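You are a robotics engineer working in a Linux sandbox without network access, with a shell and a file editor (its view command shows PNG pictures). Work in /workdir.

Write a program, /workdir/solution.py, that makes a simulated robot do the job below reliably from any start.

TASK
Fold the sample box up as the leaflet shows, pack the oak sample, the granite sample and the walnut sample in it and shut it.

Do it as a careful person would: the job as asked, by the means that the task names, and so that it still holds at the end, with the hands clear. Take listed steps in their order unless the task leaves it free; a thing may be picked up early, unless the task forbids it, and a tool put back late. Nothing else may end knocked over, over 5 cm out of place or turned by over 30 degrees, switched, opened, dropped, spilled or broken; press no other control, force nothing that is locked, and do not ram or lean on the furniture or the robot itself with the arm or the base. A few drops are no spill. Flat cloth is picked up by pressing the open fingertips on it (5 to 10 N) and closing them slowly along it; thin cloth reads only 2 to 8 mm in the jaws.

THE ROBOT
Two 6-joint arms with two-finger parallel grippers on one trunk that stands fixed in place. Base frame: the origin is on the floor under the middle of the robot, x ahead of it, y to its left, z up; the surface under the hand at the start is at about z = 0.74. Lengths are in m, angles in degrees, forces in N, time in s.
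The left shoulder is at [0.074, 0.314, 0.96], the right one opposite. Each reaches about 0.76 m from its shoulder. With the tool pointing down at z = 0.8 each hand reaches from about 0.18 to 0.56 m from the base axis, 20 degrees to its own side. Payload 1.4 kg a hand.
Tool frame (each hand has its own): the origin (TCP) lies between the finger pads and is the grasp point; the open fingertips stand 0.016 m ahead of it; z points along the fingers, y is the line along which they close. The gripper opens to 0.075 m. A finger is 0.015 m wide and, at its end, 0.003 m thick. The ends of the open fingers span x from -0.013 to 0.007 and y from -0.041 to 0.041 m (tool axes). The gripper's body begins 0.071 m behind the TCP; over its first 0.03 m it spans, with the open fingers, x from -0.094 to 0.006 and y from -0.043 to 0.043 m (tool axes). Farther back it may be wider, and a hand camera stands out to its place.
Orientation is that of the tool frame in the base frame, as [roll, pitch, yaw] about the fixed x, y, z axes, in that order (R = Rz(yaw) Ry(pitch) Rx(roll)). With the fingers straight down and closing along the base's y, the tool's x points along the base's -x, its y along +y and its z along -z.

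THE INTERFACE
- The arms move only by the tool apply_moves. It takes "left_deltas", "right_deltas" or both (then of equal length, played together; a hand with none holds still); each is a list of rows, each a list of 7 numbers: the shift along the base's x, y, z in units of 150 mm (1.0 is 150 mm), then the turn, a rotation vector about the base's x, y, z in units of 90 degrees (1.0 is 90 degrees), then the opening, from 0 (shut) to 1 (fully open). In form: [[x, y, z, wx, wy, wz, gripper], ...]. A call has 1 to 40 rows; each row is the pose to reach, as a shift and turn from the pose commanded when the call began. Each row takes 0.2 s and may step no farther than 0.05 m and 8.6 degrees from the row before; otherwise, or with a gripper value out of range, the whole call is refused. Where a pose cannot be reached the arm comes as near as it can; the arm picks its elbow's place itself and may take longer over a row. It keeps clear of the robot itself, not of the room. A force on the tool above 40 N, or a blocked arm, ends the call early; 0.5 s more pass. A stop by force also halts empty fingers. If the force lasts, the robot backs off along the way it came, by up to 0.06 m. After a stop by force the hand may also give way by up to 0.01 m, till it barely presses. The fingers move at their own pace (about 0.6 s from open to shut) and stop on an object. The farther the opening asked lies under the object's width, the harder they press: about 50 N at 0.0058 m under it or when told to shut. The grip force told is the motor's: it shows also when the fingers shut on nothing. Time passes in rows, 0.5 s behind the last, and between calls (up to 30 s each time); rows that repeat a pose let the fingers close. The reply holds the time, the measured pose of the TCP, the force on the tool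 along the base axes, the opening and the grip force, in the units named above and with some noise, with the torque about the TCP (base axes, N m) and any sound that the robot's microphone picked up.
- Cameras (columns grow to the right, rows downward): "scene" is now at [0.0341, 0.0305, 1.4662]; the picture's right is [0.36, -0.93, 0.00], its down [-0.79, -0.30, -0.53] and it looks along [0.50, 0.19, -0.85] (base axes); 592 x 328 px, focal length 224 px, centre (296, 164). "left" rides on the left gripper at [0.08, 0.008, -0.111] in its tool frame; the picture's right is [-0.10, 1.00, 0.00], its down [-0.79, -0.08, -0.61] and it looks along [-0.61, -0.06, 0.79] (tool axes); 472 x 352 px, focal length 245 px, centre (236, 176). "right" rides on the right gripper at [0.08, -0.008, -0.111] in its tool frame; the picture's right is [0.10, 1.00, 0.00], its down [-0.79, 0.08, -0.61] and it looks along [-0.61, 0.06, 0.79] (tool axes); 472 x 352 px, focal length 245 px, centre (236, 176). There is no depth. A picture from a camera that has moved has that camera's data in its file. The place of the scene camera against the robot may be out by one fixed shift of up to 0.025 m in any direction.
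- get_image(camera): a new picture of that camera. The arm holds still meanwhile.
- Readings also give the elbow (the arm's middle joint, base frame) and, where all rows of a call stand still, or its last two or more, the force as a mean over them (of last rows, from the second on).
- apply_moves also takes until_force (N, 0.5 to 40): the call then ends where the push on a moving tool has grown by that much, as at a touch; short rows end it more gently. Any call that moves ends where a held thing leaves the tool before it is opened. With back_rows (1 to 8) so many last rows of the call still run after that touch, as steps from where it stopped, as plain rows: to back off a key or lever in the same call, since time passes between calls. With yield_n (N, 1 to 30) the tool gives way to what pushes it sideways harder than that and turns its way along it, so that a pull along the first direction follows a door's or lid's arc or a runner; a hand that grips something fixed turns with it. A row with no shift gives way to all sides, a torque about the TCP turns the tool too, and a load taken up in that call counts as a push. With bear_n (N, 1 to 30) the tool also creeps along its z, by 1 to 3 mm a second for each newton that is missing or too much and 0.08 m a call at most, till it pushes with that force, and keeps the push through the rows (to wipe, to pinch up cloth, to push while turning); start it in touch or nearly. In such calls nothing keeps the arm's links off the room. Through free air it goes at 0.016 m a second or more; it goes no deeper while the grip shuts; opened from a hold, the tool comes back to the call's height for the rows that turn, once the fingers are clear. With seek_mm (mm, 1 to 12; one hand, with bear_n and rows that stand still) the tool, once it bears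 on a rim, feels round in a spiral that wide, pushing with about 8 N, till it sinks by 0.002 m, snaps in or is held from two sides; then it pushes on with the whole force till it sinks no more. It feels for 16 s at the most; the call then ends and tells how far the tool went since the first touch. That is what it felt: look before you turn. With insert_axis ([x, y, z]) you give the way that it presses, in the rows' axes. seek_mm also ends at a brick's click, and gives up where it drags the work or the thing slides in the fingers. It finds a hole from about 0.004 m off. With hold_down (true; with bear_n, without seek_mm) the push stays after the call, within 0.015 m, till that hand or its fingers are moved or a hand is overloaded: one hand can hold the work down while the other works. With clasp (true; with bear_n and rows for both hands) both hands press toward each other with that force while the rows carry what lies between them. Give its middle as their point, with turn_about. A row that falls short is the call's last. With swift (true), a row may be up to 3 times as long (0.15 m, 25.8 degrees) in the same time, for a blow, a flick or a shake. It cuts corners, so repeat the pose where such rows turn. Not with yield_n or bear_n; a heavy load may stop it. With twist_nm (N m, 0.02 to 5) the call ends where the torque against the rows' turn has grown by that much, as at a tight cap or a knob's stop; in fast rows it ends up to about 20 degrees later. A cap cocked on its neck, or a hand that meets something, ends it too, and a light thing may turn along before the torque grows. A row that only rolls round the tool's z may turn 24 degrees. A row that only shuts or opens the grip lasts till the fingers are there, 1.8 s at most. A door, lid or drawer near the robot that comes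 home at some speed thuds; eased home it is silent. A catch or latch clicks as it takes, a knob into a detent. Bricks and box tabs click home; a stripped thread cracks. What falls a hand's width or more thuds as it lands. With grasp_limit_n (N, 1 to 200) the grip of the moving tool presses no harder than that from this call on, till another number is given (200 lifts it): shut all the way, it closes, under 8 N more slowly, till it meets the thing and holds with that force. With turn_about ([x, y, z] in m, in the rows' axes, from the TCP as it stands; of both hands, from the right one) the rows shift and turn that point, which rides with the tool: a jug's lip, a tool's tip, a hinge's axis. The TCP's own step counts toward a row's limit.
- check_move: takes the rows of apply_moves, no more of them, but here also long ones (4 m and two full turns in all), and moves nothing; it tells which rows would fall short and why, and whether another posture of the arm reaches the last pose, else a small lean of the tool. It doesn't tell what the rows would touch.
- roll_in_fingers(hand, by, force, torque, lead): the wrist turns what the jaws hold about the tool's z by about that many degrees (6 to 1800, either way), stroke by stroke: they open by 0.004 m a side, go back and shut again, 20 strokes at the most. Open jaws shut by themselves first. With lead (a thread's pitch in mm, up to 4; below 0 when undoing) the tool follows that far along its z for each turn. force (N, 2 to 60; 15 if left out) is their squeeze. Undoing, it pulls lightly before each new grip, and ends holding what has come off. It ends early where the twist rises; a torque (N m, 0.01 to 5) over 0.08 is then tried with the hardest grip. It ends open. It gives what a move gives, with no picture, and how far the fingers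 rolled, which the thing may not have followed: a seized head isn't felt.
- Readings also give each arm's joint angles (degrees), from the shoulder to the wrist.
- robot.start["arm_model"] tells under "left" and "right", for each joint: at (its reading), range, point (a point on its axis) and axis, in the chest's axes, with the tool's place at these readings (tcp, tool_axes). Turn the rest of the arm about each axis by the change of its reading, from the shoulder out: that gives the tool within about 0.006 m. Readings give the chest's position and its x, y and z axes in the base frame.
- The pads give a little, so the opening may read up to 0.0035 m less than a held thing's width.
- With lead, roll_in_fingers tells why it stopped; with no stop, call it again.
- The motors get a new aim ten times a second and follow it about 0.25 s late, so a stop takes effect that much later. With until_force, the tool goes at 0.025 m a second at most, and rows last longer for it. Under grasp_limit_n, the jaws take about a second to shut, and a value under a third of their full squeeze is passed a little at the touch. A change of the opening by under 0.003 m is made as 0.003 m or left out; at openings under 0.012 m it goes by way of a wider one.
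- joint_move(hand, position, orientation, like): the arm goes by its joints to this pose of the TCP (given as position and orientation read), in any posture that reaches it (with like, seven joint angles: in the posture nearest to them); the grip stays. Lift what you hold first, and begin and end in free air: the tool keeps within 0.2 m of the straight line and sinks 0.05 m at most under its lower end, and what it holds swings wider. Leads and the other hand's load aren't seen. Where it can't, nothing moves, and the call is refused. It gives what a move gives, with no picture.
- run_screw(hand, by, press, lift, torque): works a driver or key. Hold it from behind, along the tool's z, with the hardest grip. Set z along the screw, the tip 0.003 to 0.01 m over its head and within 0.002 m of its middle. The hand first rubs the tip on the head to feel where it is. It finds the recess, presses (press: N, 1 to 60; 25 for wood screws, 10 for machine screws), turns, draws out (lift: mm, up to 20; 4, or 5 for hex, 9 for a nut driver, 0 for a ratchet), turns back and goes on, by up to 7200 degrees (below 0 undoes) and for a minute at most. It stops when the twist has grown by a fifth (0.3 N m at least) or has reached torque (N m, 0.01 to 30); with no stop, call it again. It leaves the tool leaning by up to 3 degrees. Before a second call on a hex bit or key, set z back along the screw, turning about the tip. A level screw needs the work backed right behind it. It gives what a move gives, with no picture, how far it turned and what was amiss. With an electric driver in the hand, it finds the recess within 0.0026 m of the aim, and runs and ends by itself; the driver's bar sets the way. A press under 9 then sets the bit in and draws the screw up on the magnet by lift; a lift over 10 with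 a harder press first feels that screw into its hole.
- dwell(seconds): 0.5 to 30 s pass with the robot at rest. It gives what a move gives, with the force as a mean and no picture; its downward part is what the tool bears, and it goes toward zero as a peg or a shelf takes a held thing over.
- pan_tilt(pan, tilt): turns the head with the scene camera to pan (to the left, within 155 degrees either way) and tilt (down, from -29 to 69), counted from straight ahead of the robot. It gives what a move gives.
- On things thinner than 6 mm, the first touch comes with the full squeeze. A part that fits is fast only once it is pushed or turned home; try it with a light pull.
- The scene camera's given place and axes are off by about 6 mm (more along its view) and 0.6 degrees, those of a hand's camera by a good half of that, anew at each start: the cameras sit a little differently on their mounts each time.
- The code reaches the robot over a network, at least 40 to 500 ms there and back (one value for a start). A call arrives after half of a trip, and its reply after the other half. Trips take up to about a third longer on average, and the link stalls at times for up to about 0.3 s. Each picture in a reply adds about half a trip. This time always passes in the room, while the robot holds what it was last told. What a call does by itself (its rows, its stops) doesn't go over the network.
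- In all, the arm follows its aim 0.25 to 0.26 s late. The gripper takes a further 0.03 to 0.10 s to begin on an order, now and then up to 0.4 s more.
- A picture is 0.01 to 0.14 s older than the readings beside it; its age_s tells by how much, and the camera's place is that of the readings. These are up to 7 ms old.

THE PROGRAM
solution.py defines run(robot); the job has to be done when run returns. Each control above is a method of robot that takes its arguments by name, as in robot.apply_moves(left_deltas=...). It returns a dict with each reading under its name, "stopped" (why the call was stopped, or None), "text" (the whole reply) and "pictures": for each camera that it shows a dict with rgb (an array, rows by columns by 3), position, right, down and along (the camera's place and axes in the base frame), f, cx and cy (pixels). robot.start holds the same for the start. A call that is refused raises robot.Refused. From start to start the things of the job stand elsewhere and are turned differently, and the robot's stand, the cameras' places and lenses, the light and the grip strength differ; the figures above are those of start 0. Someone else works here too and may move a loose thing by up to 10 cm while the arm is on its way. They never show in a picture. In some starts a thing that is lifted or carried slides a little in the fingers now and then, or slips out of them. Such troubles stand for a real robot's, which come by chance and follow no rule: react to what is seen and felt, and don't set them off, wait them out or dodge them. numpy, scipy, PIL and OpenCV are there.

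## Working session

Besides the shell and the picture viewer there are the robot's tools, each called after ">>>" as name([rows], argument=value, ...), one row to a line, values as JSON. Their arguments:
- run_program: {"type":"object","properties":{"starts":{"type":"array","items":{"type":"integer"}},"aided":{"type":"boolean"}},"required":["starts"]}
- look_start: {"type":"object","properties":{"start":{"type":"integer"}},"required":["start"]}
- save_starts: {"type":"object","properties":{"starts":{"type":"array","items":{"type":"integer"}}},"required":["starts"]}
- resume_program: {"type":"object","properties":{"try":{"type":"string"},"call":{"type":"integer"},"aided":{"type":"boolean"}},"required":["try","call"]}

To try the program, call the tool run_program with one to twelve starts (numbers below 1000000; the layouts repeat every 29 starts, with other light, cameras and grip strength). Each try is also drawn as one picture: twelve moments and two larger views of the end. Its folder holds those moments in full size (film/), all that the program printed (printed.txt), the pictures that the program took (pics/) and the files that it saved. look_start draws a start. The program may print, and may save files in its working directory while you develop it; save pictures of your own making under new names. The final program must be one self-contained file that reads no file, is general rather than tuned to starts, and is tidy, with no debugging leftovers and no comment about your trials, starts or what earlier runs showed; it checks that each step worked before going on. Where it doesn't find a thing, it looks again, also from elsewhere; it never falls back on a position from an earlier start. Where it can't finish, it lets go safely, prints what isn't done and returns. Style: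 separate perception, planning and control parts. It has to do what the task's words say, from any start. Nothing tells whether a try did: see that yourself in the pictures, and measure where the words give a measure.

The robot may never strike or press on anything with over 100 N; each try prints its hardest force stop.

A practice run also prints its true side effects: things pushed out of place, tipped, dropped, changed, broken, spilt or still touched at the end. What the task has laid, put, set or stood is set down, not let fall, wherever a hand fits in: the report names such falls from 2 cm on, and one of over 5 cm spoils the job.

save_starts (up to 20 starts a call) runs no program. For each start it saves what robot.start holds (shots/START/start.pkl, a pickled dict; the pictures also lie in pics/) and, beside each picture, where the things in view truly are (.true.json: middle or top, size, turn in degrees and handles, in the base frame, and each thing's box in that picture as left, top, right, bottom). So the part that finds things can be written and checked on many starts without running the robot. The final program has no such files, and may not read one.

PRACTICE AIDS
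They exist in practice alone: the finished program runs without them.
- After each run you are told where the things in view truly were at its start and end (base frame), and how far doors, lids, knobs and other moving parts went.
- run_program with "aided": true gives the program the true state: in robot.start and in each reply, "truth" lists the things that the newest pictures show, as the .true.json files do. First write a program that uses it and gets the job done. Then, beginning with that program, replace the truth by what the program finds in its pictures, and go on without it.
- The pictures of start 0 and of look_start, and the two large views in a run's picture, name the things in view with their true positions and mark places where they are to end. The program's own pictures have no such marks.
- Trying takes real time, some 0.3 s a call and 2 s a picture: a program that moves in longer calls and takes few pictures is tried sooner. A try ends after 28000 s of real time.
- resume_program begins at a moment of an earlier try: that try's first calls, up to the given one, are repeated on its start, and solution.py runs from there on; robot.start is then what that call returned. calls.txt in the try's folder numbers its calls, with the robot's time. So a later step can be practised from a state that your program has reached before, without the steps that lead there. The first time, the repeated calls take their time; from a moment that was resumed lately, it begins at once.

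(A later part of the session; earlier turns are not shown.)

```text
truly, parts that move: sample box left front ear turns from 90 (shut) to 0 (open) degrees: -0 at the start, -12.4 to 161.1 on the way, 89.6 at the end; sample box inner wall turns from 90 (shut) to 0 (open) degrees: -0 at the start, -0.5 to 108.2 on the way, 89.9 at the end; sample box wall top turns from 90 (shut) to 0 (open) degrees: -0 at the start, -0.4 to 98.3 on the way, 89.3 at the end; sample box front wall turns from 90 (shut) to 0 (open) degrees: -0 at the start, -0 to 90.9 on the way, 89.4 at the end; sample box left side turns from 90 (shut) to 0 (open) degrees: 0 at the start, 0 to 97.5 on the way, 89.7 at the end; sample box right front ear turns from 90 (shut) to 0 (open) degrees: -0 at the start, -12.5 to 164.2 on the way, 89.6 at the end; sample box left back ear turns from 90 (shut) to 0 (open) degrees: 0 at the start, -12.4 to 158.6 on the way, 89.5 at the end; sample box right side turns from 90 (shut) to 0 (open) degrees: 0 at the start, 0 to 96 on the way, 91.1 at the end

start 203: the program ran to its end; ended at 1787 s after 801 calls; force stops 1, the hardest at 40 N; side effects: work tee was pushed out of place; picture: runs/103_start203/film.png
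truly, at the start (base frame, m): sample box middle [0.408, -0.082, 0.742], turned -97.0 degrees; oak sample middle [0.595, 0.387, 0.76], turned 175.0 degrees; sample box inside top [0.409, -0.083, 0.744], turned -97.0 degrees; granite sample middle [0.586, 0.281, 0.76], turned 175.0 degrees; walnut sample middle [0.577, 0.175, 0.759], turned 175.0 degrees; sample box wall top middle [0.28, -0.066, 0.742], turned to -0.0 degrees (shut 90.0, open 0.0); sample box inner wall middle [0.252, -0.062, 0.743], turned to -0.0 degrees (shut 90.0, open 0.0); sample box front wall middle [0.307, -0.069, 0.742], turned to -0.0 degrees (shut 90.0, open 0.0); sample box left front ear middle [0.322, 0.056, 0.744], turned to 1.6 degrees (shut 90.0, open 0.0); sample box right front ear middle [0.29, -0.194, 0.742], turned to -0.0 degrees (shut 90.0, open 0.0); sample box left side middle [0.424, 0.043, 0.743], turned to 0.1 degrees (shut 90.0, open 0.0); orange work t-shirt middle [0.387, 0.223, 0.751], its own corners (two of the hem, then the upper outer ends) [[0.342, 0.38, 0.749], [0.434, 0.38, 0.75], [0.487, 0.278, 0.75], [0.286, 0.278, 0.75]], the middle of its top edge [0.387, 0.406, 0.742], 28% lying open; sample box right side middle [0.391, -0.207, 0.742], turned to 0.0 degrees (shut 90.0, open 0.0); sample box back wall middle [0.508, -0.095, 0.742], turned to 0.0 degrees (shut 90.0, open 0.0); sample box left back ear middle [0.524, 0.03, 0.743], turned to -0.0 degrees (shut 90.0, open 0.0); sample box right back ear middle [0.491, -0.22, 0.742], turned to 0.0 degrees (shut 90.0, open 0.0)
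truly, at the end (base frame, m): sample box middle [0.358, -0.168, 0.741], turned 1.0 degrees; oak sample middle [0.418, -0.156, 0.752], turned 0.0 degrees; sample box inside top [0.358, -0.166, 0.743], turned 1.0 degrees; granite sample middle [0.365, -0.169, 0.752], turned 0.0 degrees; walnut sample middle [0.3, -0.171, 0.752], turned -180.0 degrees; orange work t-shirt middle [0.376, 0.159, 0.754], its own corners (two of the hem, then the upper outer ends) [[0.381, 0.318, 0.748], [0.468, 0.286, 0.749], [0.483, 0.172, 0.75], [0.297, 0.24, 0.749]], the middle of its top edge [0.433, 0.326, 0.742], 26% lying open; sample box wall top middle [0.359, -0.241, 0.791], turned to 88.8 degrees (shut 90.0, open 0.0); sample box front wall middle [0.359, -0.245, 0.766], turned to 89.4 degrees (shut 90.0, open 0.0); sample box inner wall middle [0.359, -0.238, 0.767], turned to 90.4 degrees (shut 90.0, open 0.0); sample box lid flap middle [0.359, -0.233, 0.766], turned to 85.6 degrees (shut 90.0, open 0.0); sample box left side middle [0.257, -0.169, 0.766], turned to 89.6 degrees (shut 90.0, open 0.0); sample box left lid wing middle [0.261, -0.165, 0.77], turned to 90.8 degrees (shut 90.0, open 0.0); sample box lid middle [0.358, -0.161, 0.788], turned to 94.1 degrees (shut 90.0, open 0.0); sample board middle [0.594, 0.28, 0.746], turned 175.0 degrees; sample box right side middle [0.459, -0.166, 0.766], turned to 91.1 degrees (shut 90.0, open 0.0); sample box left back ear middle [0.283, -0.096, 0.766], turned to 89.4 degrees (shut 90.0, open 0.0)
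truly, parts that move: sample box wall top turns from 90 (shut) to 0 (open) degrees: -0 at the start, -0.1 to 98.2 on the way, 88.8 at the end; sample box inner wall turns from 90 (shut) to 0 (open) degrees: -0 at the start, -0.1 to 108 on the way, 90.4 at the end; sample box front wall turns from 90 (shut) to 0 (open) degrees: -0 at the start, -0.4 to 91.9 on the way, 89.4 at the end; sample box left front ear turns from 90 (shut) to 0 (open) degrees: 1.6 at the start, -6.3 to 160.1 on the way, 89.6 at the end; sample box right front ear turns from 90 (shut) to 0 (open) degrees: -0 at the start, -5.5 to 160 on the way, 89.6 at the end; sample box left side turns from 90 (shut) to 0 (open) degrees: 0.1 at the start, 0.1 to 91 on the way, 89.6 at the end; sample box right side turns from 90 (shut) to 0 (open) degrees: 0 at the start, 0 to 92.2 on the way, 91.1 at the end; sample box back wall turns from 90 (shut) to 0 (open) degrees: 0 at the start, -1.7 to 90.5 on the way, 87.5 at the end
Trying again, because the box does not look as it should.

start 204: the program ran to its end; ended at 1584 s after 802 calls; force stops 0; side effects: none; picture: runs/103_start204/film.png
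truly, at the start (base frame, m): sample box middle [0.466, -0.3, 0.741], turned -102.0 degrees; oak sample middle [0.679, 0.131, 0.758], turned -180.0 degrees; sample box inside top [0.468, -0.301, 0.743], turned -102.0 degrees; granite sample middle [0.68, 0.025, 0.758], turned -180.0 degrees; walnut sample middle [0.68, -0.081, 0.758], turned -180.0 degrees; orange work t-shirt middle [0.437, 0.073, 0.751], its own corners (two of the hem, then the upper outer ends) [[0.392, 0.23, 0.749], [0.484, 0.23, 0.75], [0.537, 0.128, 0.75], [0.336, 0.128, 0.75]], the middle of its top edge [0.437, 0.256, 0.742], 28% lying open; sample box inner wall middle [0.313, -0.267, 0.741], turned to -0.0 degrees (shut 90.0, open 0.0); sample box wall top middle [0.34, -0.273, 0.741], turned to -0.0 degrees (shut 90.0, open 0.0); sample box front wall middle [0.367, -0.279, 0.741], turned to -0.0 degrees (shut 90.0, open 0.0); sample box left front ear middle [0.392, -0.155, 0.741], turned to -0.0 degrees (shut 90.0, open 0.0); sample box right front ear middle [0.339, -0.402, 0.741], turned to -0.0 degrees (shut 90.0, open 0.0); sample box left side middle [0.493, -0.177, 0.741], turned to 0.0 degrees (shut 90.0, open 0.0); sample box right side middle [0.44, -0.424, 0.741], turned to 0.0 degrees (shut 90.0, open 0.0); sample box back wall middle [0.565, -0.321, 0.741], turned to -0.0 degrees (shut 90.0, open 0.0); sample box left back ear middle [0.591, -0.198, 0.741], turned to 0.0 degrees (shut 90.0, open 0.0); sample box right back ear middle [0.538, -0.444, 0.741], turned to 0.0 degrees (shut 90.0, open 0.0)
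truly, at the end (base frame, m): sample box inside top [0.337, -0.217, 0.743], turned 2.0 degrees; sample box wall top middle [0.34, -0.292, 0.791], turned to 88.8 degrees (shut 90.0, open 0.0); sample box front wall middle [0.34, -0.295, 0.766], turned to 89.4 degrees (shut 90.0, open 0.0); sample box inner wall middle [0.34, -0.288, 0.767], turned to 90.4 degrees (shut 90.0, open 0.0); sample box lid flap middle [0.339, -0.283, 0.764], turned to 84.7 degrees (shut 90.0, open 0.0); sample box left side middle [0.236, -0.221, 0.766], turned to 89.7 degrees (shut 90.0, open 0.0); sample box lid middle [0.337, -0.211, 0.787], turned to 95.0 degrees (shut 90.0, open 0.0); sample box right side middle [0.439, -0.215, 0.766], turned to 90.4 degrees (shut 90.0, open 0.0); orange work t-shirt middle [0.437, 0.073, 0.751], its own corners (two of the hem, then the upper outer ends) [[0.392, 0.23, 0.749], [0.484, 0.23, 0.75], [0.537, 0.128, 0.75], [0.336, 0.128, 0.75]], the middle of its top edge [0.437, 0.256, 0.742], 28% lying open; sample box back wall middle [0.335, -0.141, 0.766], turned to 87.6 degrees (shut 90.0, open 0.0)
truly, parts that move: sample box inner wall turns from 90 (shut) to 0 (open) degrees: -0 at the start, -0 to 108.5 on the way, 90.4 at the end; sample box wall top turns from 90 (shut) to 0 (open) degrees: -0 at the start, -0 to 98.2 on the way, 88.8 at the end; sample box front wall turns from 90 (shut) to 0 (open) degrees: -0 at the start, -0 to 98.8 on the way, 89.4 at the end; sample box left front ear turns from 90 (shut) to 0 (open) degrees: -0 at the start, -10.6 to 160.8 on the way, 89.6 at the end; sample box right front ear turns from 90 (shut) to 0 (open) degrees: -0 at the start, -8.4 to 166.6 on the way, 89.6 at the end; sample box left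 side turns from 90 (shut) to 0 (open) degrees: 0 at the start, 0 to 95.8 on the way, 89.7 at the end; sample box right side turns from 90 (shut) to 0 (open) degrees: 0 at the start, 0 to 93.2 on the way, 90.4 at the end; sample box back wall turns from 90 (shut) to 0 (open) degrees: -0 at the start, -0.8 to 90.5 on the way, 87.6 at the end

start 205: the program ran to its end; ended at 1985 s after 933 calls; force stops 0; side effects: none; picture: runs/103_start205/film.png
truly, at the start (base frame, m): sample box middle [0.454, -0.297, 0.741], turned -126.0 degrees; oak sample middle [0.657, 0.135, 0.758], turned -178.0 degrees; sample box inside top [0.456, -0.298, 0.743], turned -126.0 degrees; granite sample middle [0.661, 0.029, 0.758], turned -178.0 degrees; walnut sample middle [0.665, -0.077, 0.758], turned -178.0 degrees; sample box inner wall middle [0.328, -0.204, 0.741], turned to -0.0 degrees (shut 90.0, open 0.0); sample box wall top middle [0.35, -0.22, 0.741], turned to -0.0 degrees (shut 90.0, open 0.0); sample box front wall middle [0.373, -0.236, 0.741], turned to -0.0 degrees (shut 90.0, open 0.0); sample box right front ear middle [0.297, -0.337, 0.741], turned to -0.0 degrees (shut 90.0, open 0.0); sample box left front ear middle [0.447, -0.134, 0.741], turned to -0.0 degrees (shut 90.0, open 0.0); sample box right side middle [0.379, -0.398, 0.741], turned to 0.0 degrees (shut 90.0, open 0.0); sample box left side middle [0.529, -0.195, 0.741], turned to 0.0 degrees (shut 90.0, open 0.0); sample box back wall middle [0.536, -0.357, 0.741], turned to -0.0 degrees (shut 90.0, open 0.0); sample box right back ear middle [0.461, -0.458, 0.741], turned to 0.0 degrees (shut 90.0, open 0.0); sample box left back ear middle [0.61, -0.255, 0.741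], turned to 0.0 degrees (shut 90.0, open 0.0); orange work t-shirt middle [0.437, 0.073, 0.751], its own corners (two of the hem, then the upper outer ends) [[0.392, 0.23, 0.749], [0.484, 0.23, 0.75], [0.537, 0.128, 0.75], [0.336, 0.128, 0.75]], the middle of its top edge [0.437, 0.256, 0.742], 28% lying open
truly, at the end (base frame, m): sample box inside top [0.339, -0.213, 0.743], turned -1.0 degrees; sample box wall top middle [0.337, -0.288, 0.791], turned to 89.1 degrees (shut 90.0, open 0.0); sample box front wall middle [0.337, -0.291, 0.766], turned to 89.4 degrees (shut 90.0, open 0.0); sample box inner wall middle [0.337, -0.284, 0.767], turned to 90.0 degrees (shut 90.0, open 0.0); sample box lid flap middle [0.337, -0.28, 0.766], turned to 85.6 degrees (shut 90.0, open 0.0); sample box lid middle [0.339, -0.207, 0.788], turned to 94.1 degrees (shut 90.0, open 0.0); sample box left side middle [0.237, -0.212, 0.766], turned to 89.7 degrees (shut 90.0, open 0.0); orange work t-shirt middle [0.437, 0.073, 0.751], its own corners (two of the hem, then the upper outer ends) [[0.392, 0.23, 0.749], [0.484, 0.23, 0.75], [0.537, 0.128, 0.75], [0.336, 0.128, 0.75]], the middle of its top edge [0.437, 0.256, 0.742], 28% lying open; sample box right side middle [0.44, -0.217, 0.766], turned to 90.6 degrees (shut 90.0, open 0.0); sample box back wall middle [0.34, -0.137, 0.766], turned to 87.5 degrees (shut 90.0, open 0.0)
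truly, parts that move: sample box inner wall turns from 90 (shut) to 0 (open) degrees: -0 at the start, -0.3 to 109.5 on the way, 90 at the end; sample box wall top turns from 90 (shut) to 0 (open) degrees: -0 at the start, -0.2 to 97.5 on the way, 89.1 at the end; sample box front wall turns from 90 (shut) to 0 (open) degrees: -0 at the start, -0 to 92.1 on the way, 89.4 at the end; sample box right front ear turns from 90 (shut) to 0 (open) degrees: -0 at the start, -9.8 to 165.6 on the way, 89.6 at the end; sample box left front ear turns from 90 (shut) to 0 (open) degrees: -0 at the start, -11.9 to 163 on the way, 89.6 at the end; sample box right side turns from 90 (shut) to 0 (open) degrees: 0 at the start, 0 to 91.8 on the way, 90.6 at the end; sample box left side turns from 90 (shut) to 0 (open) degrees: 0 at the start, 0 to 95 on the way, 89.7 at the end; sample box back wall turns from 90 (shut) to 0 (open) degrees: -0 at the start, -0.3 to 90.5 on the way, 87.5 at the end
Trying again, because the granite sample does not get into the tray.

start 206: the program ran to its end; ended at 1291 s after 628 calls; force stops 0; side effects: none; picture: runs/103_start206/film.png
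truly, at the start (base frame, m): sample box middle [0.443, -0.255, 0.741], turned -110.0 degrees; oak sample middle [0.553, 0.227, 0.758], turned 178.0 degrees; sample box inside top [0.445, -0.255, 0.743], turned -110.0 degrees; granite sample middle [0.549, 0.121, 0.758], turned 178.0 degrees; walnut sample middle [0.544, 0.015, 0.758], turned 178.0 degrees; sample box wall top middle [0.322, -0.21, 0.741], turned to -0.0 degrees (shut 90.0, open 0.0); sample box front wall middle [0.349, -0.22, 0.741], turned to -0.0 degrees (shut 90.0, open 0.0); sample box inner wall middle [0.297, -0.2, 0.741], turned to -0.0 degrees (shut 90.0, open 0.0); sample box right front ear middle [0.304, -0.337, 0.741], turned to -0.0 degrees (shut 90.0, open 0.0); sample box left front ear middle [0.391, -0.101, 0.741], turned to -0.0 degrees (shut 90.0, open 0.0); sample box right side middle [0.4, -0.373, 0.741], turned to 0.0 degrees (shut 90.0, open 0.0); sample box left side middle [0.487, -0.137, 0.741], turned to 0.0 degrees (shut 90.0, open 0.0); sample box back wall middle [0.538, -0.29, 0.741], turned to -0.0 degrees (shut 90.0, open 0.0); orange work t-shirt middle [0.337, 0.173, 0.751], its own corners (two of the hem, then the upper outer ends) [[0.292, 0.33, 0.749], [0.384, 0.33, 0.75], [0.437, 0.228, 0.75], [0.236, 0.228, 0.75]], the middle of its top edge [0.337, 0.356, 0.742], 28% lying open; sample box right back ear middle [0.494, -0.408, 0.741], turned to 0.0 degrees (shut 90.0, open 0.0); sample box left back ear middle [0.582, -0.172, 0.741], turned to 0.0 degrees (shut 90.0, open 0.0)
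truly, at the end (base frame, m): sample box middle [0.343, -0.16, 0.741], turned -1.0 degrees; walnut sample middle [0.287, -0.157, 0.752], turned 178.0 degrees; orange work t-shirt middle [0.337, 0.173, 0.751], its own corners (two of the hem, then the upper outer ends) [[0.292, 0.33, 0.749], [0.384, 0.33, 0.75], [0.437, 0.228, 0.75], [0.236, 0.228, 0.75]], the middle of its top edge [0.337, 0.356, 0.742], 28% lying open; sample box wall top middle [0.341, -0.234, 0.791], turned to 89.4 degrees (shut 90.0, open 0.0); sample box front wall middle [0.341, -0.237, 0.766], turned to 89.4 degrees (shut 90.0, open 0.0); sample box inner wall middle [0.341, -0.23, 0.767], turned to 89.8 degrees (shut 90.0, open 0.0); sample box lid flap middle [0.341, -0.226, 0.768], turned to 86.2 degrees (shut 90.0, open 0.0); sample box lid middle [0.343, -0.153, 0.789], turned to 93.5 degrees (shut 90.0, open 0.0); sample box left side middle [0.241, -0.158, 0.766], turned to 89.7 degrees (shut 90.0, open 0.0); sample box left lid wing middle [0.245, -0.154, 0.771], turned to 89.4 degrees (shut 90.0, open 0.0); sample box right lid wing middle [0.44, -0.158, 0.771], turned to 90.1 degrees (shut 90.0, open 0.0); sample box right side middle [0.444, -0.162, 0.766], turned to 90.3 degrees (shut 90.0, open 0.0); sample board middle [0.548, 0.121, 0.744], turned 178.0 degrees; sample box back wall middle [0.344, -0.083, 0.766], turned to 87.5 degrees (shut 90.0, open 0.0)
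truly, parts that move: sample box wall top turns from 90 (shut) to 0 (open) degrees: -0 at the start, -0.4 to 98.3 on the way, 89.4 at the end; sample box front wall turns from 90 (shut) to 0 (open) degrees: -0 at the start, -0.2 to 90.8 on the way, 89.4 at the end; sample box inner wall turns from 90 (shut) to 0 (open) degrees: -0 at the start, -0.5 to 109.2 on the way, 89.8 at the end; sample box right front ear turns from 90 (shut) to 0 (open) degrees: -0 at the start, -11.1 to 162.7 on the way, 89.6 at the end; sample box left front ear turns from 90 (shut) to 0 (open) degrees: -0 at the start, -10.5 to 159.5 on the way, 89.6 at the end; sample box right side turns from 90 (shut) to 0 (open) degrees: 0 at the start, 0 to 92.7 on the way, 90.3 at the end; sample box left side turns from 90 (shut) to 0 (open) degrees: 0 at the start, 0 to 93.2 on the way, 89.7 at the end; sample box back wall turns from 90 (shut) to 0 (open) degrees: -0 at the start, -0.5 to 90.5 on the way, 87.5 at the end

start 207: the program ran to its end; ended at 1869 s after 857 calls; force stops 7, the hardest at 40 N; side effects: none; picture: runs/103_start207/film.png
truly, at the start (base frame, m): sample box middle [0.455, -0.202, 0.741], turned -80.0 degrees; oak sample middle [0.58, 0.24, 0.758], turned -178.0 degrees; sample box inside top [0.456, -0.201, 0.743], turned -80.0 degrees; granite sample middle [0.583, 0.134, 0.758], turned -178.0 degrees; walnut sample middle [0.587, 0.028, 0.758], turned -178.0 degrees; sample box front wall middle [0.355, -0.219, 0.741], turned to -0.0 degrees (shut 90.0, open 0.0); sample box wall top middle [0.327, -0.223, 0.741], turned to -0.0 degrees (shut 90.0, open 0.0); sample box inner wall middle [0.301, -0.228, 0.741], turned to -0.0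 degrees (shut 90.0, open 0.0); sample box left front ear middle [0.332, -0.095, 0.741], turned to -0.0 degrees (shut 90.0, open 0.0); sample box left side middle [0.433, -0.077, 0.741], turned to 0.0 degrees (shut 90.0, open 0.0); sample box right front ear middle [0.375, -0.343, 0.741], turned to -0.0 degrees (shut 90.0, open 0.0); sample box right side middle [0.476, -0.326, 0.741], turned to 0.0 degrees (shut 90.0, open 0.0); sample box back wall middle [0.555, -0.184, 0.741], turned to -0.0 degrees (shut 90.0, open 0.0); sample box left back ear middle [0.533, -0.06, 0.741], turned to 0.0 degrees (shut 90.0, open 0.0); sample box right back ear middle [0.575, -0.309, 0.741], turned to 0.0 degrees (shut 90.0, open 0.0); sample box lid middle [0.649, -0.168, 0.741], turned to 0.0 degrees (shut 90.0, open 0.0)
truly, at the end (base frame, m): sample box middle [0.356, -0.156, 0.741], turned 1.0 degrees; oak sample middle [0.413, -0.151, 0.752], turned -179.0 degrees; sample box inside top [0.356, -0.154, 0.743], turned 1.0 degrees; granite sample middle [0.358, -0.157, 0.752], turned -178.0 degrees; walnut sample middle [0.299, -0.169, 0.752], turned -179.0 degrees; orange work t-shirt middle [0.387, 0.173, 0.751], its own corners (two of the hem, then the upper outer ends) [[0.342, 0.33, 0.749], [0.434, 0.33, 0.75], [0.487, 0.228, 0.75], [0.286, 0.228, 0.75]], the middle of its top edge [0.387, 0.356, 0.742], 28% lying open; sample box wall top middle [0.357, -0.229, 0.791], turned to 89.5 degrees (shut 90.0, open 0.0); sample box front wall middle [0.357, -0.233, 0.766], turned to 89.4 degrees (shut 90.0, open 0.0); sample box inner wall middle [0.356, -0.225, 0.767], turned to 89.7 degrees (shut 90.0, open 0.0); sample box lid flap middle [0.356, -0.221, 0.767], turned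 to 85.7 degrees (shut 90.0, open 0.0); sample box left side middle [0.254, -0.157, 0.766], turned to 89.7 degrees (shut 90.0, open 0.0); sample box lid middle [0.356, -0.149, 0.789], turned to 94.0 degrees (shut 90.0, open 0.0); sample box right side middle [0.457, -0.155, 0.766], turned to 90.1 degrees (shut 90.0, open 0.0); sample board middle [0.582, 0.134, 0.744], turned -178.0 degrees; sample box left back ear middle [0.281, -0.083, 0.766], turned to 89.4 degrees (shut 90.0, open 0.0)
truly, parts that move: sample box front wall turns from 90 (shut) to 0 (open) degrees: -0 at the start, -0 to 96.5 on the way, 89.4 at the end; sample box wall top turns from 90 (shut) to 0 (open) degrees: -0 at the start, -0.3 to 98.3 on the way, 89.5 at the end; sample box inner wall turns from 90 (shut) to 0 (open) degrees: -0 at the start, -0.4 to 109.5 on the way, 89.7 at the end; sample box left front ear turns from 90 (shut) to 0 (open) degrees: -0 at the start, -8.5 to 163.7 on the way, 89.6 at the end; sample box left side turns from 90 (shut) to 0 (open) degrees: 0 at the start, 0 to 94.5 on the way, 89.7 at the end; sample box right front ear turns from 90 (shut) to 0 (open) degrees: -0 at the start, -7.3 to 164.9 on the way, 89.6 at the end; sample box right side turns from 90 (shut) to 0 (open) degrees: 0 at the start, 0 to 92 on the way, 90.1 at the end; sample box back wall turns from 90 (shut) to 0 (open) degrees: -0 at the start, -0.4 to 90.5 on the way, 87.5 at the end
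Trying again, because a flap does not stay up.

start 208: the program ran to its end; ended at 1759 s after 793 calls; force stops 2, the hardest at 40 N; side effects: sample oak on the floor; sample box left dust is still touched; sample granite was dropped, not set down; granite sample was let fall 18 cm into its place; picture: runs/103_start208/film.png
truly, at the start (base frame, m): sample box middle [0.339, -0.361, 0.741], turned -80.0 degrees; oak sample middle [0.529, 0.084, 0.758], turned 180.0 degrees; sample box inside top [0.34, -0.361, 0.743], turned -80.0 degrees; granite sample middle [0.528, -0.022, 0.758], turned 180.0 degrees; walnut sample middle [0.527, -0.128, 0.758], turned 180.0 degrees; sample box front wall middle [0.239, -0.379, 0.741], turned to -0.0 degrees (shut 90.0, open 0.0); sample box wall top middle [0.211, -0.383, 0.741], turned to -0.0 degrees (shut 90.0, open 0.0); sample box inner wall middle [0.184, -0.388, 0.741], turned to -0.0 degrees (shut 90.0, open 0.0); sample box left side middle [0.317, -0.237, 0.741], turned to 0.0 degrees (shut 90.0, open 0.0); sample box left front ear middle [0.216, -0.255, 0.741], turned to -0.0 degrees (shut 90.0, open 0.0); sample box right side middle [0.36, -0.486, 0.741], turned to 0.0 degrees (shut 90.0, open 0.0); sample box back wall middle [0.438, -0.344, 0.741], turned to -0.0 degrees (shut 90.0, open 0.0); sample box right front ear middle [0.259, -0.503, 0.741], turned to -0.0 degrees (shut 90.0, open 0.0); sample box left back ear middle [0.416, -0.22, 0.741], turned to 0.0 degrees (shut 90.0, open 0.0); sample box right back ear middle [0.459, -0.468, 0.741], turned to 0.0 degrees (shut 90.0, open 0.0); sample box lid middle [0.533, -0.327, 0.741], turned to 0.0 degrees (shut 90.0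, open 0.0)
truly, at the end (base frame, m): sample box middle [0.284, -0.519, 0.757], turned 7.0 degrees; sample box inside top [0.283, -0.517, 0.759], turned 7.0 degrees; granite sample middle [0.254, -0.316, 0.749], turned -171.0 degrees; walnut sample middle [0.53, -0.124, 0.758], turned -179.0 degrees; sample box right back ear middle [0.345, -0.434, 0.788], turned to 85.1 degrees (shut 90.0, open 0.0); sample box wall top middle [0.286, -0.59, 0.809], turned to 88.8 degrees (shut 90.0, open 0.0); sample box right side middle [0.381, -0.506, 0.795], turned to 89.1 degrees (shut 90.0, open 0.0); sample box left back ear middle [0.197, -0.446, 0.769], turned to 73.6 degrees (shut 90.0, open 0.0); sample box back wall middle [0.272, -0.418, 0.758], turned to 11.5 degrees (shut 90.0, open 0.0); sample box inner wall middle [0.288, -0.587, 0.785], turned to 90.4 degrees (shut 90.0, open 0.0); sample box front wall middle [0.289, -0.594, 0.785], turned to 89.4 degrees (shut 90.0, open 0.0); sample box left side middle [0.18, -0.53, 0.769], turned to 89.1 degrees (shut 90.0, open 0.0); sample box lid middle [0.26, -0.324, 0.766], turned to -6.4 degrees (shut 90.0, open 0.0); sample box right lid wing middle [0.373, -0.307, 0.779], turned to -5.2 degrees (shut 90.0, open 0.0); sample box lid flap middle [0.247, -0.242, 0.786], turned to 52.3 degrees (shut 90.0, open 0.0); orange work t-shirt middle [0.337, 0.022, 0.75], its own corners (two of the hem, then the upper outer ends) [[0.291, 0.18, 0.748], [0.383, 0.18, 0.75], [0.437, 0.078, 0.75], [0.236, 0.078, 0.75]], the middle of its top edge [0.337, 0.206, 0.742], 28% lying open
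truly, parts that move: sample box front wall turns from 90 (shut) to 0 (open) degrees: -0 at the start, -0 to 93 on the way, 89.4 at the end; sample box wall top turns from 90 (shut) to 0 (open) degrees: -0 at the start, -0 to 97.9 on the way, 88.8 at the end; sample box inner wall turns from 90 (shut) to 0 (open) degrees: -0 at the start, -0 to 109.2 on the way, 90.4 at the end; sample box left side turns from 90 (shut) to 0 (open) degrees: 0 at the start, 0 to 91.3 on the way, 89.1 at the end; sample box left front ear turns from 90 (shut) to 0 (open) degrees: -0 at the start, -7.6 to 160.7 on the way, 89.6 at the end; sample box right side turns from 90 (shut) to 0 (open) degrees: 0 at the start, 0 to 93.9 on the way, 89.1 at the end; sample box back wall turns from 90 (shut) to 0 (open) degrees: -0 at the start, -0.5 to 90.5 on the way, 11.5 at the end; sample box right front ear turns from 90 (shut) to 0 (open) degrees: -0 at the start, -4.6 to 164.5 on the way, 89.6 at the end
Trying again, because the box is nowhere to be seen.
Stopped because the box is nowhere to be seen. Not done: packing the granite sample, packing the walnut sample, shutting the lid.

start 209: the program ran to its end; ended at 1416 s after 693 calls; force stops 0; side effects: none; picture: runs/103_start209/film.png
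truly, at the start (base frame, m): sample box middle [0.398, -0.187, 0.741], turned -115.0 degrees; oak sample middle [0.568, 0.272, 0.758], turned -180.0 degrees; sample box inside top [0.4, -0.187, 0.743], turned -115.0 degrees; granite sample middle [0.569, 0.166, 0.758], turned -180.0 degrees; walnut sample middle [0.57, 0.06, 0.758], turned -180.0 degrees; sample box front wall middle [0.306, -0.145, 0.741], turned to -0.0 degrees (shut 90.0, open 0.0); sample box wall top middle [0.281, -0.133, 0.741], turned to -0.0 degrees (shut 90.0, open 0.0); sample box inner wall middle [0.256, -0.122, 0.741], turned to -0.0 degrees (shut 90.0, open 0.0); sample box right front ear middle [0.253, -0.259, 0.741], turned to -0.0 degrees (shut 90.0, open 0.0); sample box right side middle [0.346, -0.301, 0.741], turned to 0.0 degrees (shut 90.0, open 0.0); sample box left front ear middle [0.358, -0.03, 0.741], turned to -0.0 degrees (shut 90.0, open 0.0); sample box left side middle [0.451, -0.072, 0.741], turned to 0.0 degrees (shut 90.0, open 0.0); sample box back wall middle [0.49, -0.229, 0.741], turned to -0.0 degrees (shut 90.0, open 0.0); sample box right back ear middle [0.438, -0.343, 0.741], turned to 0.0 degrees (shut 90.0, open 0.0); sample box left back ear middle [0.542, -0.114, 0.741], turned to 0.0 degrees (shut 90.0, open 0.0); orange work t-shirt middle [0.387, 0.173, 0.751], its own corners (two of the hem, then the upper outer ends) [[0.342, 0.33, 0.749], [0.434, 0.33, 0.75], [0.487, 0.228, 0.75], [0.286, 0.228, 0.75]], the middle of its top edge [0.387, 0.356, 0.742], 28% lying open
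truly, at the end (base frame, m): sample box middle [0.363, -0.173, 0.741], turned 0.0 degrees; oak sample middle [0.423, -0.167, 0.752], turned -179.0 degrees; sample box inside top [0.363, -0.172, 0.743], turned 0.0 degrees; granite sample middle [0.371, -0.172, 0.752], turned 178.0 degrees; walnut sample middle [0.306, -0.173, 0.752], turned 180.0 degrees; orange work t-shirt middle [0.383, 0.172, 0.751], its own corners (two of the hem, then the upper outer ends) [[0.342, 0.33, 0.748], [0.417, 0.326, 0.752], [0.479, 0.229, 0.75], [0.286, 0.227, 0.75]], the middle of its top edge [0.384, 0.355, 0.742], 28% lying open; sample box wall top middle [0.364, -0.247, 0.791], turned to 89.3 degrees (shut 90.0, open 0.0); sample box front wall middle [0.364, -0.25, 0.766], turned to 89.4 degrees (shut 90.0, open 0.0); sample box inner wall middle [0.364, -0.243, 0.767], turned to 89.8 degrees (shut 90.0, open 0.0); sample box lid flap middle [0.364, -0.238, 0.764], turned to 84.6 degrees (shut 90.0, open 0.0); sample box left side middle [0.261, -0.174, 0.766], turned to 89.7 degrees (shut 90.0, open 0.0); sample box lid middle [0.363, -0.166, 0.787], turned to 95.0 degrees (shut 90.0, open 0.0); sample board middle [0.551, 0.159, 0.744], turned -170.0 degrees; sample box right side middle [0.464, -0.172, 0.766], turned to 90.5 degrees (shut 90.0, open 0.0); sample box left back ear middle [0.288, -0.101, 0.766], turned to 89.5 degrees (shut 90.0, open 0.0); sample box back wall middle [0.362, -0.096, 0.766], turned to 87.6 degrees (shut 90.0, open 0.0)
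truly, parts that move: sample box front wall turns from 90 (shut) to 0 (open) degrees: -0 at the start, -0 to 90.8 on the way, 89.4 at the end; sample box wall top turns from 90 (shut) to 0 (open) degrees: -0 at the start, -0.8 to 98.4 on the way, 89.3 at the end; sample box inner wall turns from 90 (shut) to 0 (open) degrees: -0 at the start, -1 to 109.2 on the way, 89.8 at the end; sample box right front ear turns from 90 (shut) to 0 (open) degrees: -0 at the start, -9.2 to 164.7 on the way, 89.6 at the end; sample box right side turns from 90 (shut) to 0 (open) degrees: 0 at the start, 0 to 94.8 on the way, 90.5 at the end; sample box left front ear turns from 90 (shut) to 0 (open) degrees: -0 at the start, -10 to 159.9 on the way, 89.6 at the end; sample box left side turns from 90 (shut) to 0 (open) degrees: 0 at the start, 0 to 92.2 on the way, 89.7 at the end; sample box back wall turns from 90 (shut) to 0 (open) degrees: -0 at the start, -0.3 to 90.5 on the way, 87.6 at the end

start 210: the program ran to its end; ended at 445 s after 221 calls; force stops 0; side effects: work tee was pushed out of place; picture: runs/103_start210/film.png
truly, at the start (base frame, m): sample box middle [0.418, -0.229, 0.742], turned -114.0 degrees; oak sample middle [0.651, 0.146, 0.758], turned -179.0 degrees; sample box inside top [0.419, -0.23, 0.744], turned -114.0 degrees; granite sample middle [0.654, 0.04, 0.758], turned -179.0 degrees; walnut sample middle [0.656, -0.066, 0.758], turned -179.0 degrees; sample box right side middle [0.367, -0.345, 0.742], turned to 0.0 degrees (shut 90.0, open 0.0); sample box right front ear middle [0.273, -0.304, 0.742], turned to -0.0 degrees (shut 90.0, open 0.0); sample box front wall middle [0.325, -0.189, 0.742], turned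 to -0.1 degrees (shut 90.0, open 0.0); sample box wall top middle [0.3, -0.177, 0.742], turned to -0.0 degrees (shut 90.0, open 0.0); sample box inner wall middle [0.275, -0.166, 0.742], turned to -0.0 degrees (shut 90.0, open 0.0); sample box right back ear middle [0.459, -0.385, 0.742], turned to 0.1 degrees (shut 90.0, open 0.0); sample box back wall middle [0.511, -0.27, 0.742], turned to 0.0 degrees (shut 90.0, open 0.0); sample box left front ear middle [0.375, -0.073, 0.744], turned to 1.0 degrees (shut 90.0, open 0.0); sample box left side middle [0.469, -0.114, 0.743], turned to 0.0 degrees (shut 90.0, open 0.0); sample box left back ear middle [0.561, -0.155, 0.743], turned to -0.0 degrees (shut 90.0, open 0.0); sample box right lid wing middle [0.555, -0.416, 0.742], turned to 0.0 degrees (shut 90.0, open 0.0)
truly, at the end (base frame, m): sample box middle [0.418, -0.355, 0.743], turned -116.0 degrees; oak sample middle [0.651, 0.146, 0.758], turned -179.0 degrees; sample box inside top [0.42, -0.356, 0.745], turned -116.0 degrees; granite sample middle [0.654, 0.04, 0.758], turned -179.0 degrees; walnut sample middle [0.656, -0.066, 0.758], turned -179.0 degrees; sample box right front ear middle [0.276, -0.412, 0.765], turned to -1.3 degrees (shut 90.0, open 0.0); sample box right side middle [0.368, -0.457, 0.764], turned to 58.8 degrees (shut 90.0, open 0.0); sample box front wall middle [0.327, -0.31, 0.745], turned to -0.0 degrees (shut 90.0, open 0.0); sample box right back ear middle [0.458, -0.502, 0.762], turned to -1.3 degrees (shut 90.0, open 0.0); sample box wall top middle [0.302, -0.298, 0.745], turned to 0.1 degrees (shut 90.0, open 0.0); sample box inner wall middle [0.278, -0.285, 0.745], turned to 0.1 degrees (shut 90.0, open 0.0); sample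 box back wall middle [0.509, -0.4, 0.742], turned to 0.4 degrees (shut 90.0, open 0.0); sample box left front ear middle [0.382, -0.196, 0.744], turned to -2.3 degrees (shut 90.0, open 0.0); sample box right lid wing middle [0.546, -0.547, 0.742], turned to 0.4 degrees (shut 90.0, open 0.0); sample box left side middle [0.474, -0.242, 0.744], turned to 1.4 degrees (shut 90.0, open 0.0); sample box lid middle [0.595, -0.442, 0.742], turned to 0.4 degrees (shut 90.0, open 0.0)
truly, parts that move: sample box right side turns from 90 (shut) to 0 (open) degrees: 0 at the start, 0 to 68.3 on the way, 58.8 at the end; sample box right front ear turns from 90 (shut) to 0 (open) degrees: -0 at the start, -1.3 to -0 on the way, -1.3 at the end; sample box front wall turns from 90 (shut) to 0 (open) degrees: -0.1 at the start, -1.2 to 0.6 on the way, -0 at the end; sample box wall top turns from 90 (shut) to 0 (open) degrees: -0 at the start, -0.1 to 0.2 on the way, 0.1 at the end; sample box inner wall turns from 90 (shut) to 0 (open) degrees: -0 at the start, -0 to 0.1 on the way, 0.1 at the end; sample box right back ear turns from 90 (shut) to 0 (open) degrees: 0.1 at the start, -1.3 to 0.1 on the way, -1.3 at the end; sample box back wall turns from 90 (shut) to 0 (open) degrees: 0 at the start, -1.1 to 4.3 on the way, 0.4 at the end; sample box left front ear turns from 90 (shut) to 0 (open) degrees: 1 at the start, -32.2 to 2.7 on the way, -2.3 at the end
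Trying again, because the right hand cannot get there.
Trying again, because the left hand cannot get there.
Stopped because the left hand cannot get there. Not done: folding up the far side, folding up the near side, folding in the front ears, rolling over the front wall, locking the front wall, folding in the back ears, folding up the back wall, folding the wings and the tuck flap, setting the box out for packing, packing the oak sample, packing the granite sample, packing the walnut sample, shutting the lid.

start 211: the program ran to its end; ended at 1494 s after 665 calls; force stops 1, the hardest at 40 N; side effects: none; picture: runs/103_start211/film.png
truly, at the start (base frame, m): sample box middle [0.413, -0.183, 0.741], turned -108.0 degrees; oak sample middle [0.532, 0.275, 0.758], turned -177.0 degrees; sample box inside top [0.414, -0.184, 0.743], turned -108.0 degrees; granite sample middle [0.538, 0.169, 0.758], turned -177.0 degrees; walnut sample middle [0.544, 0.064, 0.758], turned -177.0 degrees; sample box wall top middle [0.29, -0.143, 0.741], turned to -0.0 degrees (shut 90.0, open 0.0); sample box front wall middle [0.316, -0.152, 0.741], turned to -0.0 degrees (shut 90.0, open 0.0); sample box inner wall middle [0.264, -0.135, 0.741], turned to -0.0 degrees (shut 90.0, open 0.0); sample box left front ear middle [0.354, -0.032, 0.741], turned to -0.0 degrees (shut 90.0, open 0.0); sample box left side middle [0.452, -0.063, 0.741], turned to 0.0 degrees (shut 90.0, open 0.0); sample box right front ear middle [0.276, -0.271, 0.741], turned to -0.0 degrees (shut 90.0, open 0.0); sample box right side middle [0.374, -0.303, 0.741], turned to 0.0 degrees (shut 90.0, open 0.0); sample box back wall middle [0.509, -0.215, 0.741], turned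 to -0.0 degrees (shut 90.0, open 0.0); sample box left back ear middle [0.548, -0.095, 0.741], turned to 0.0 degrees (shut 90.0, open 0.0); sample box right back ear middle [0.469, -0.334, 0.741], turned to 0.0 degrees (shut 90.0, open 0.0); orange work t-shirt middle [0.337, 0.173, 0.751], its own corners (two of the hem, then the upper outer ends) [[0.292, 0.33, 0.749], [0.384, 0.33, 0.75], [0.437, 0.228, 0.75], [0.236, 0.228, 0.75]], the middle of its top edge [0.337, 0.356, 0.742], 28% lying open
truly, at the end (base frame, m): sample box middle [0.34, -0.155, 0.741], turned 1.0 degrees; oak sample middle [0.283, -0.152, 0.752], turned -180.0 degrees; sample box inside top [0.34, -0.153, 0.743], turned 1.0 degrees; granite sample middle [0.345, -0.157, 0.752], turned -180.0 degrees; walnut sample middle [0.401, -0.162, 0.752], turned 179.0 degrees; orange work t-shirt middle [0.337, 0.173, 0.751], its own corners (two of the hem, then the upper outer ends) [[0.292, 0.33, 0.749], [0.384, 0.33, 0.75], [0.437, 0.228, 0.75], [0.236, 0.228, 0.75]], the middle of its top edge [0.337, 0.356, 0.742], 28% lying open; sample box wall top middle [0.342, -0.228, 0.791], turned to 89.3 degrees (shut 90.0, open 0.0); sample box front wall middle [0.342, -0.232, 0.766], turned to 89.4 degrees (shut 90.0, open 0.0); sample box inner wall middle [0.342, -0.225, 0.767], turned to 89.9 degrees (shut 90.0, open 0.0); sample box lid flap middle [0.342, -0.22, 0.769], turned to 86.6 degrees (shut 90.0, open 0.0); sample box left side middle [0.238, -0.157, 0.766], turned to 89.7 degrees (shut 90.0, open 0.0); sample box left lid wing middle [0.243, -0.153, 0.771], turned to 90.4 degrees (shut 90.0, open 0.0); sample box lid middle [0.34, -0.148, 0.79], turned to 93.0 degrees (shut 90.0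, open 0.0); sample board middle [0.538, 0.169, 0.744], turned -177.0 degrees; sample box right side middle [0.441, -0.153, 0.766], turned to 90.4 degrees (shut 90.0, open 0.0); sample box left back ear middle [0.264, -0.083, 0.766], turned to 89.4 degrees (shut 90.0, open 0.0)
truly, parts that move: sample box wall top turns from 90 (shut) to 0 (open) degrees: -0 at the start, -0.7 to 98.3 on the way, 89.3 at the end; sample box front wall turns from 90 (shut) to 0 (open) degrees: -0 at the start, -0 to 90.8 on the way, 89.4 at the end; sample box inner wall turns from 90 (shut) to 0 (open) degrees: -0 at the start, -0.9 to 109.8 on the way, 89.9 at the end; sample box left front ear turns from 90 (shut) to 0 (open) degrees: -0 at the start, -12.4 to 162.3 on the way, 89.6 at the end; sample box left side turns from 90 (shut) to 0 (open) degrees: 0 at the start, 0 to 93.5 on the way, 89.7 at the end; sample box right front ear turns from 90 (shut) to 0 (open) degrees: -0 at the start, -11.8 to 163 on the way, 89.6 at the end; sample box right side turns from 90 (shut) to 0 (open) degrees: 0 at the start, 0 to 96.7 on the way, 90.4 at the end; sample box back wall turns from 90 (shut) to 0 (open) degrees: -0 at the start, -0.6 to 90.5 on the way, 87.4 at the end
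```

```bash
cd /workdir; cat runs/103_start208/calls.txt | tail -5; ls runs/103_start208 runs/103_start208/film; ls runs/103_start208/pics | tail -4; head -c 600 runs/103_start208/pics/$(ls runs/103_start208/pics | grep json | tail -1)
```

```text
789 1754.1 s get_image
790 1756.2 s pan_tilt
791 1756.5 s get_image
792 1758.6 s pan_tilt
793 1758.9 s get_image
runs/103_start208:
calls.txt
film
film.png
pics
printed.txt
solution.py

runs/103_start208/film:
00_0s.png
01_73s.png
02_179s.png
03_357s.png
04_697s.png
05_961s.png
06_1188s.png
07_1625s.png
08_1723s.png
09_1734s.png
10_1754s.png
11_1759s.png
853_scene.json
853_scene.png
855_scene.json
855_scene.png
{"position": [0.0508, -0.0001, 1.4785], "right": [-0.0007, -1.0, 0.0], "down": [-0.7663, 0.0005, -0.6425], "along": [0.6425, -0.0005, -0.7663], "f": 272.7, "cx": 296.0, "cy": 164.0, "age_s": 0.029}
```

View /workdir/runs/103_start208/film.png

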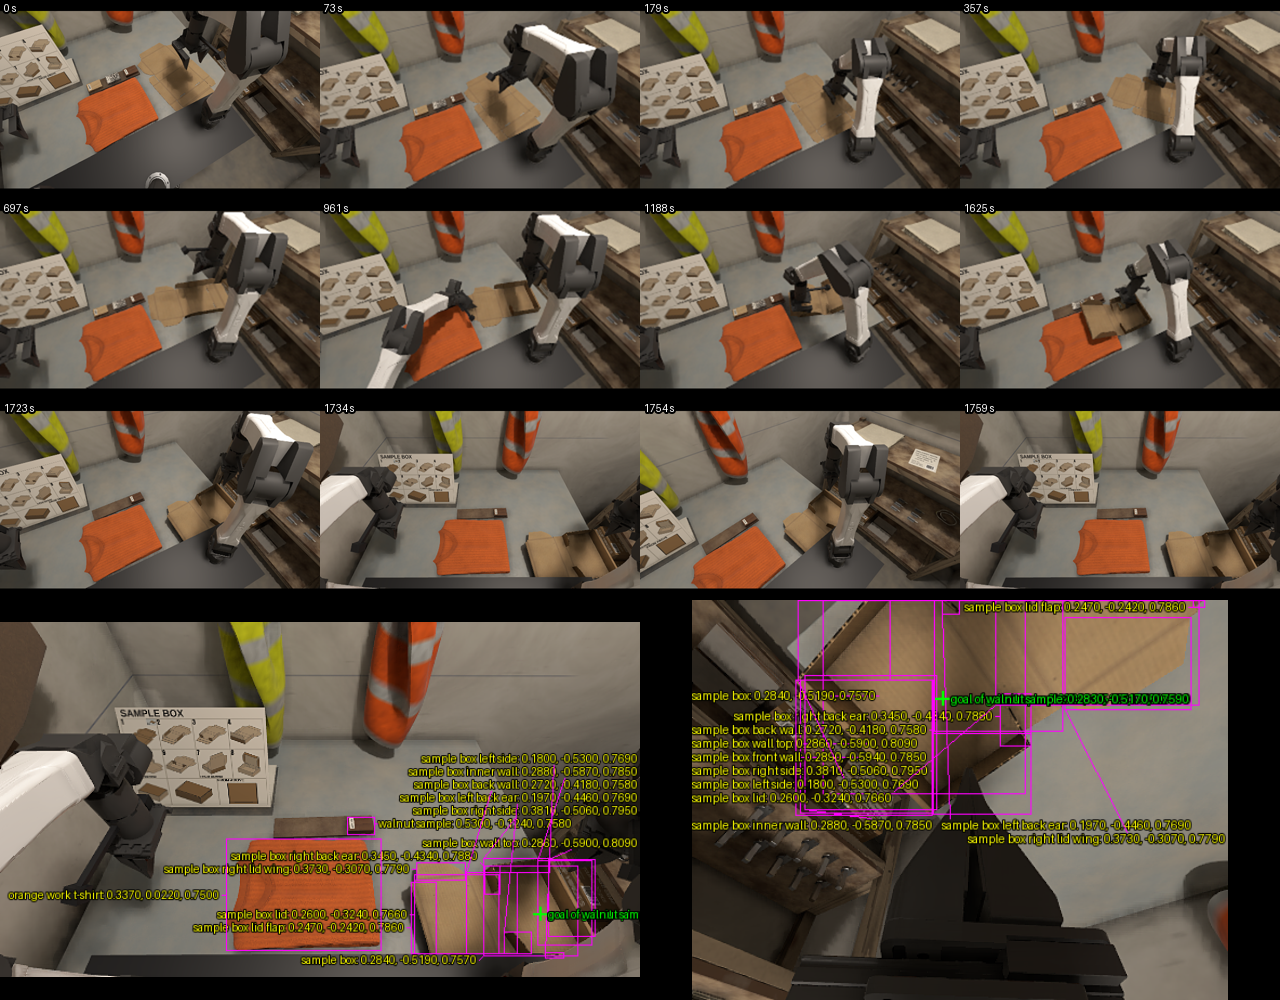

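```bash
cd /workdir; md5sum solution.py; ls runs | tail -15; ls runs/103_start208; cat runs/103_start208/printed.txt | tail -20; wc -l runs/103_start208/calls.txt; tail -90 runs/103_start208/calls.txt | cut -c1-220
```

```text
e8fd39bfdaf099c05c68a3ca27adca39  solution.py
100_start174
101_start116
102_start116
103_start200
103_start201
103_start202
103_start203
103_start204
103_start205
103_start206
103_start207
103_start208
103_start209
103_start210
103_start211
calls.txt
film
film.png
pics
printed.txt
solution.py
Trying again, because the box is nowhere to be seen.
Stopped because the box is nowhere to be seen. Not done: packing the granite sample, packing the walnut sample, shutting the lid.
793 runs/103_start208/calls.txt
704 1597.1 s apply_moves
705 1597.4 s check_move
706 1604.1 s apply_moves
707 1604.3 s get_image
708 1606.6 s apply_moves
709 1608.8 s apply_moves
710 1611.6 s apply_moves
711 1614.0 s apply_moves
712 1614.4 s check_move
713 1619.4 s apply_moves
714 1619.7 s get_image
715 1623.0 s apply_moves
716 1625.2 s apply_moves
717 1627.4 s apply_moves
718 1630.2 s apply_moves
719 1630.5 s check_move
720 1635.1 s apply_moves
721 1635.3 s get_image
722 1638.4 s apply_moves
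723 1638.7 s check_move
724 1641.7 s apply_moves
725 1642.0 s get_image
726 1647.0 s apply_moves
727 1647.2 s check_move
728 1651.7 s apply_moves
729 1652.0 s get_image
730 1652.8 s check_move
731 1656.7 s apply_moves
732 1657.0 s get_image
733 1659.0 s apply_moves
734 1661.3 s apply_moves
735 1668.9 s apply_moves
736 1671.3 s apply_moves
737 1671.6 s check_move
738 1676.4 s apply_moves
739 1676.7 s get_image
740 1677.2 s check_move
741 1681.8 s apply_moves
742 1682.1 s get_image
743 1682.5 s check_move
744 1686.4 s apply_moves
745 1686.6 s get_image
746 1692.0 s apply_moves
747 1693.3 s pan_tilt
748 1693.6 s get_image
749 1695.6 s pan_tilt
750 1695.8 s get_image
751 1698.1 s pan_tilt
752 1698.3 s get_image
753 1700.3 s pan_tilt
754 1700.6 s get_image
755 1702.7 s pan_tilt
756 1703.0 s get_image
757 1705.3 s apply_moves
758 1705.7 s check_move
759 1707.7 s apply_moves
760 1708.0 s check_move
761 1710.8 s apply_moves
762 1711.0 s get_image
763 1711.5 s check_move
764 1715.4 s apply_moves
765 1715.7 s get_image
766 1721.3 s apply_moves
767 1722.8 s pan_tilt
768 1723.2 s get_image
769 1725.4 s pan_tilt
770 1725.7 s get_image
771 1728.1 s pan_tilt
772 1728.4 s get_image
773 1730.7 s pan_tilt
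774 1731.0 s get_image
775 1733.3 s pan_tilt
776 1733.5 s get_image
777 1734.6 s check_move
778 1737.2 s apply_moves
779 1737.5 s get_image
780 1738.0 s check_move
781 1741.8 s apply_moves
782 1742.0 s get_image
783 1747.4 s apply_moves
784 1749.0 s pan_tilt
785 1749.3 s get_image
786 1751.3 s pan_tilt
787 1751.7 s get_image
788 1753.8 s pan_tilt
789 1754.1 s get_image
790 1756.2 s pan_tilt
791 1756.5 s get_image
792 1758.6 s pan_tilt
793 1758.9 s get_image
```

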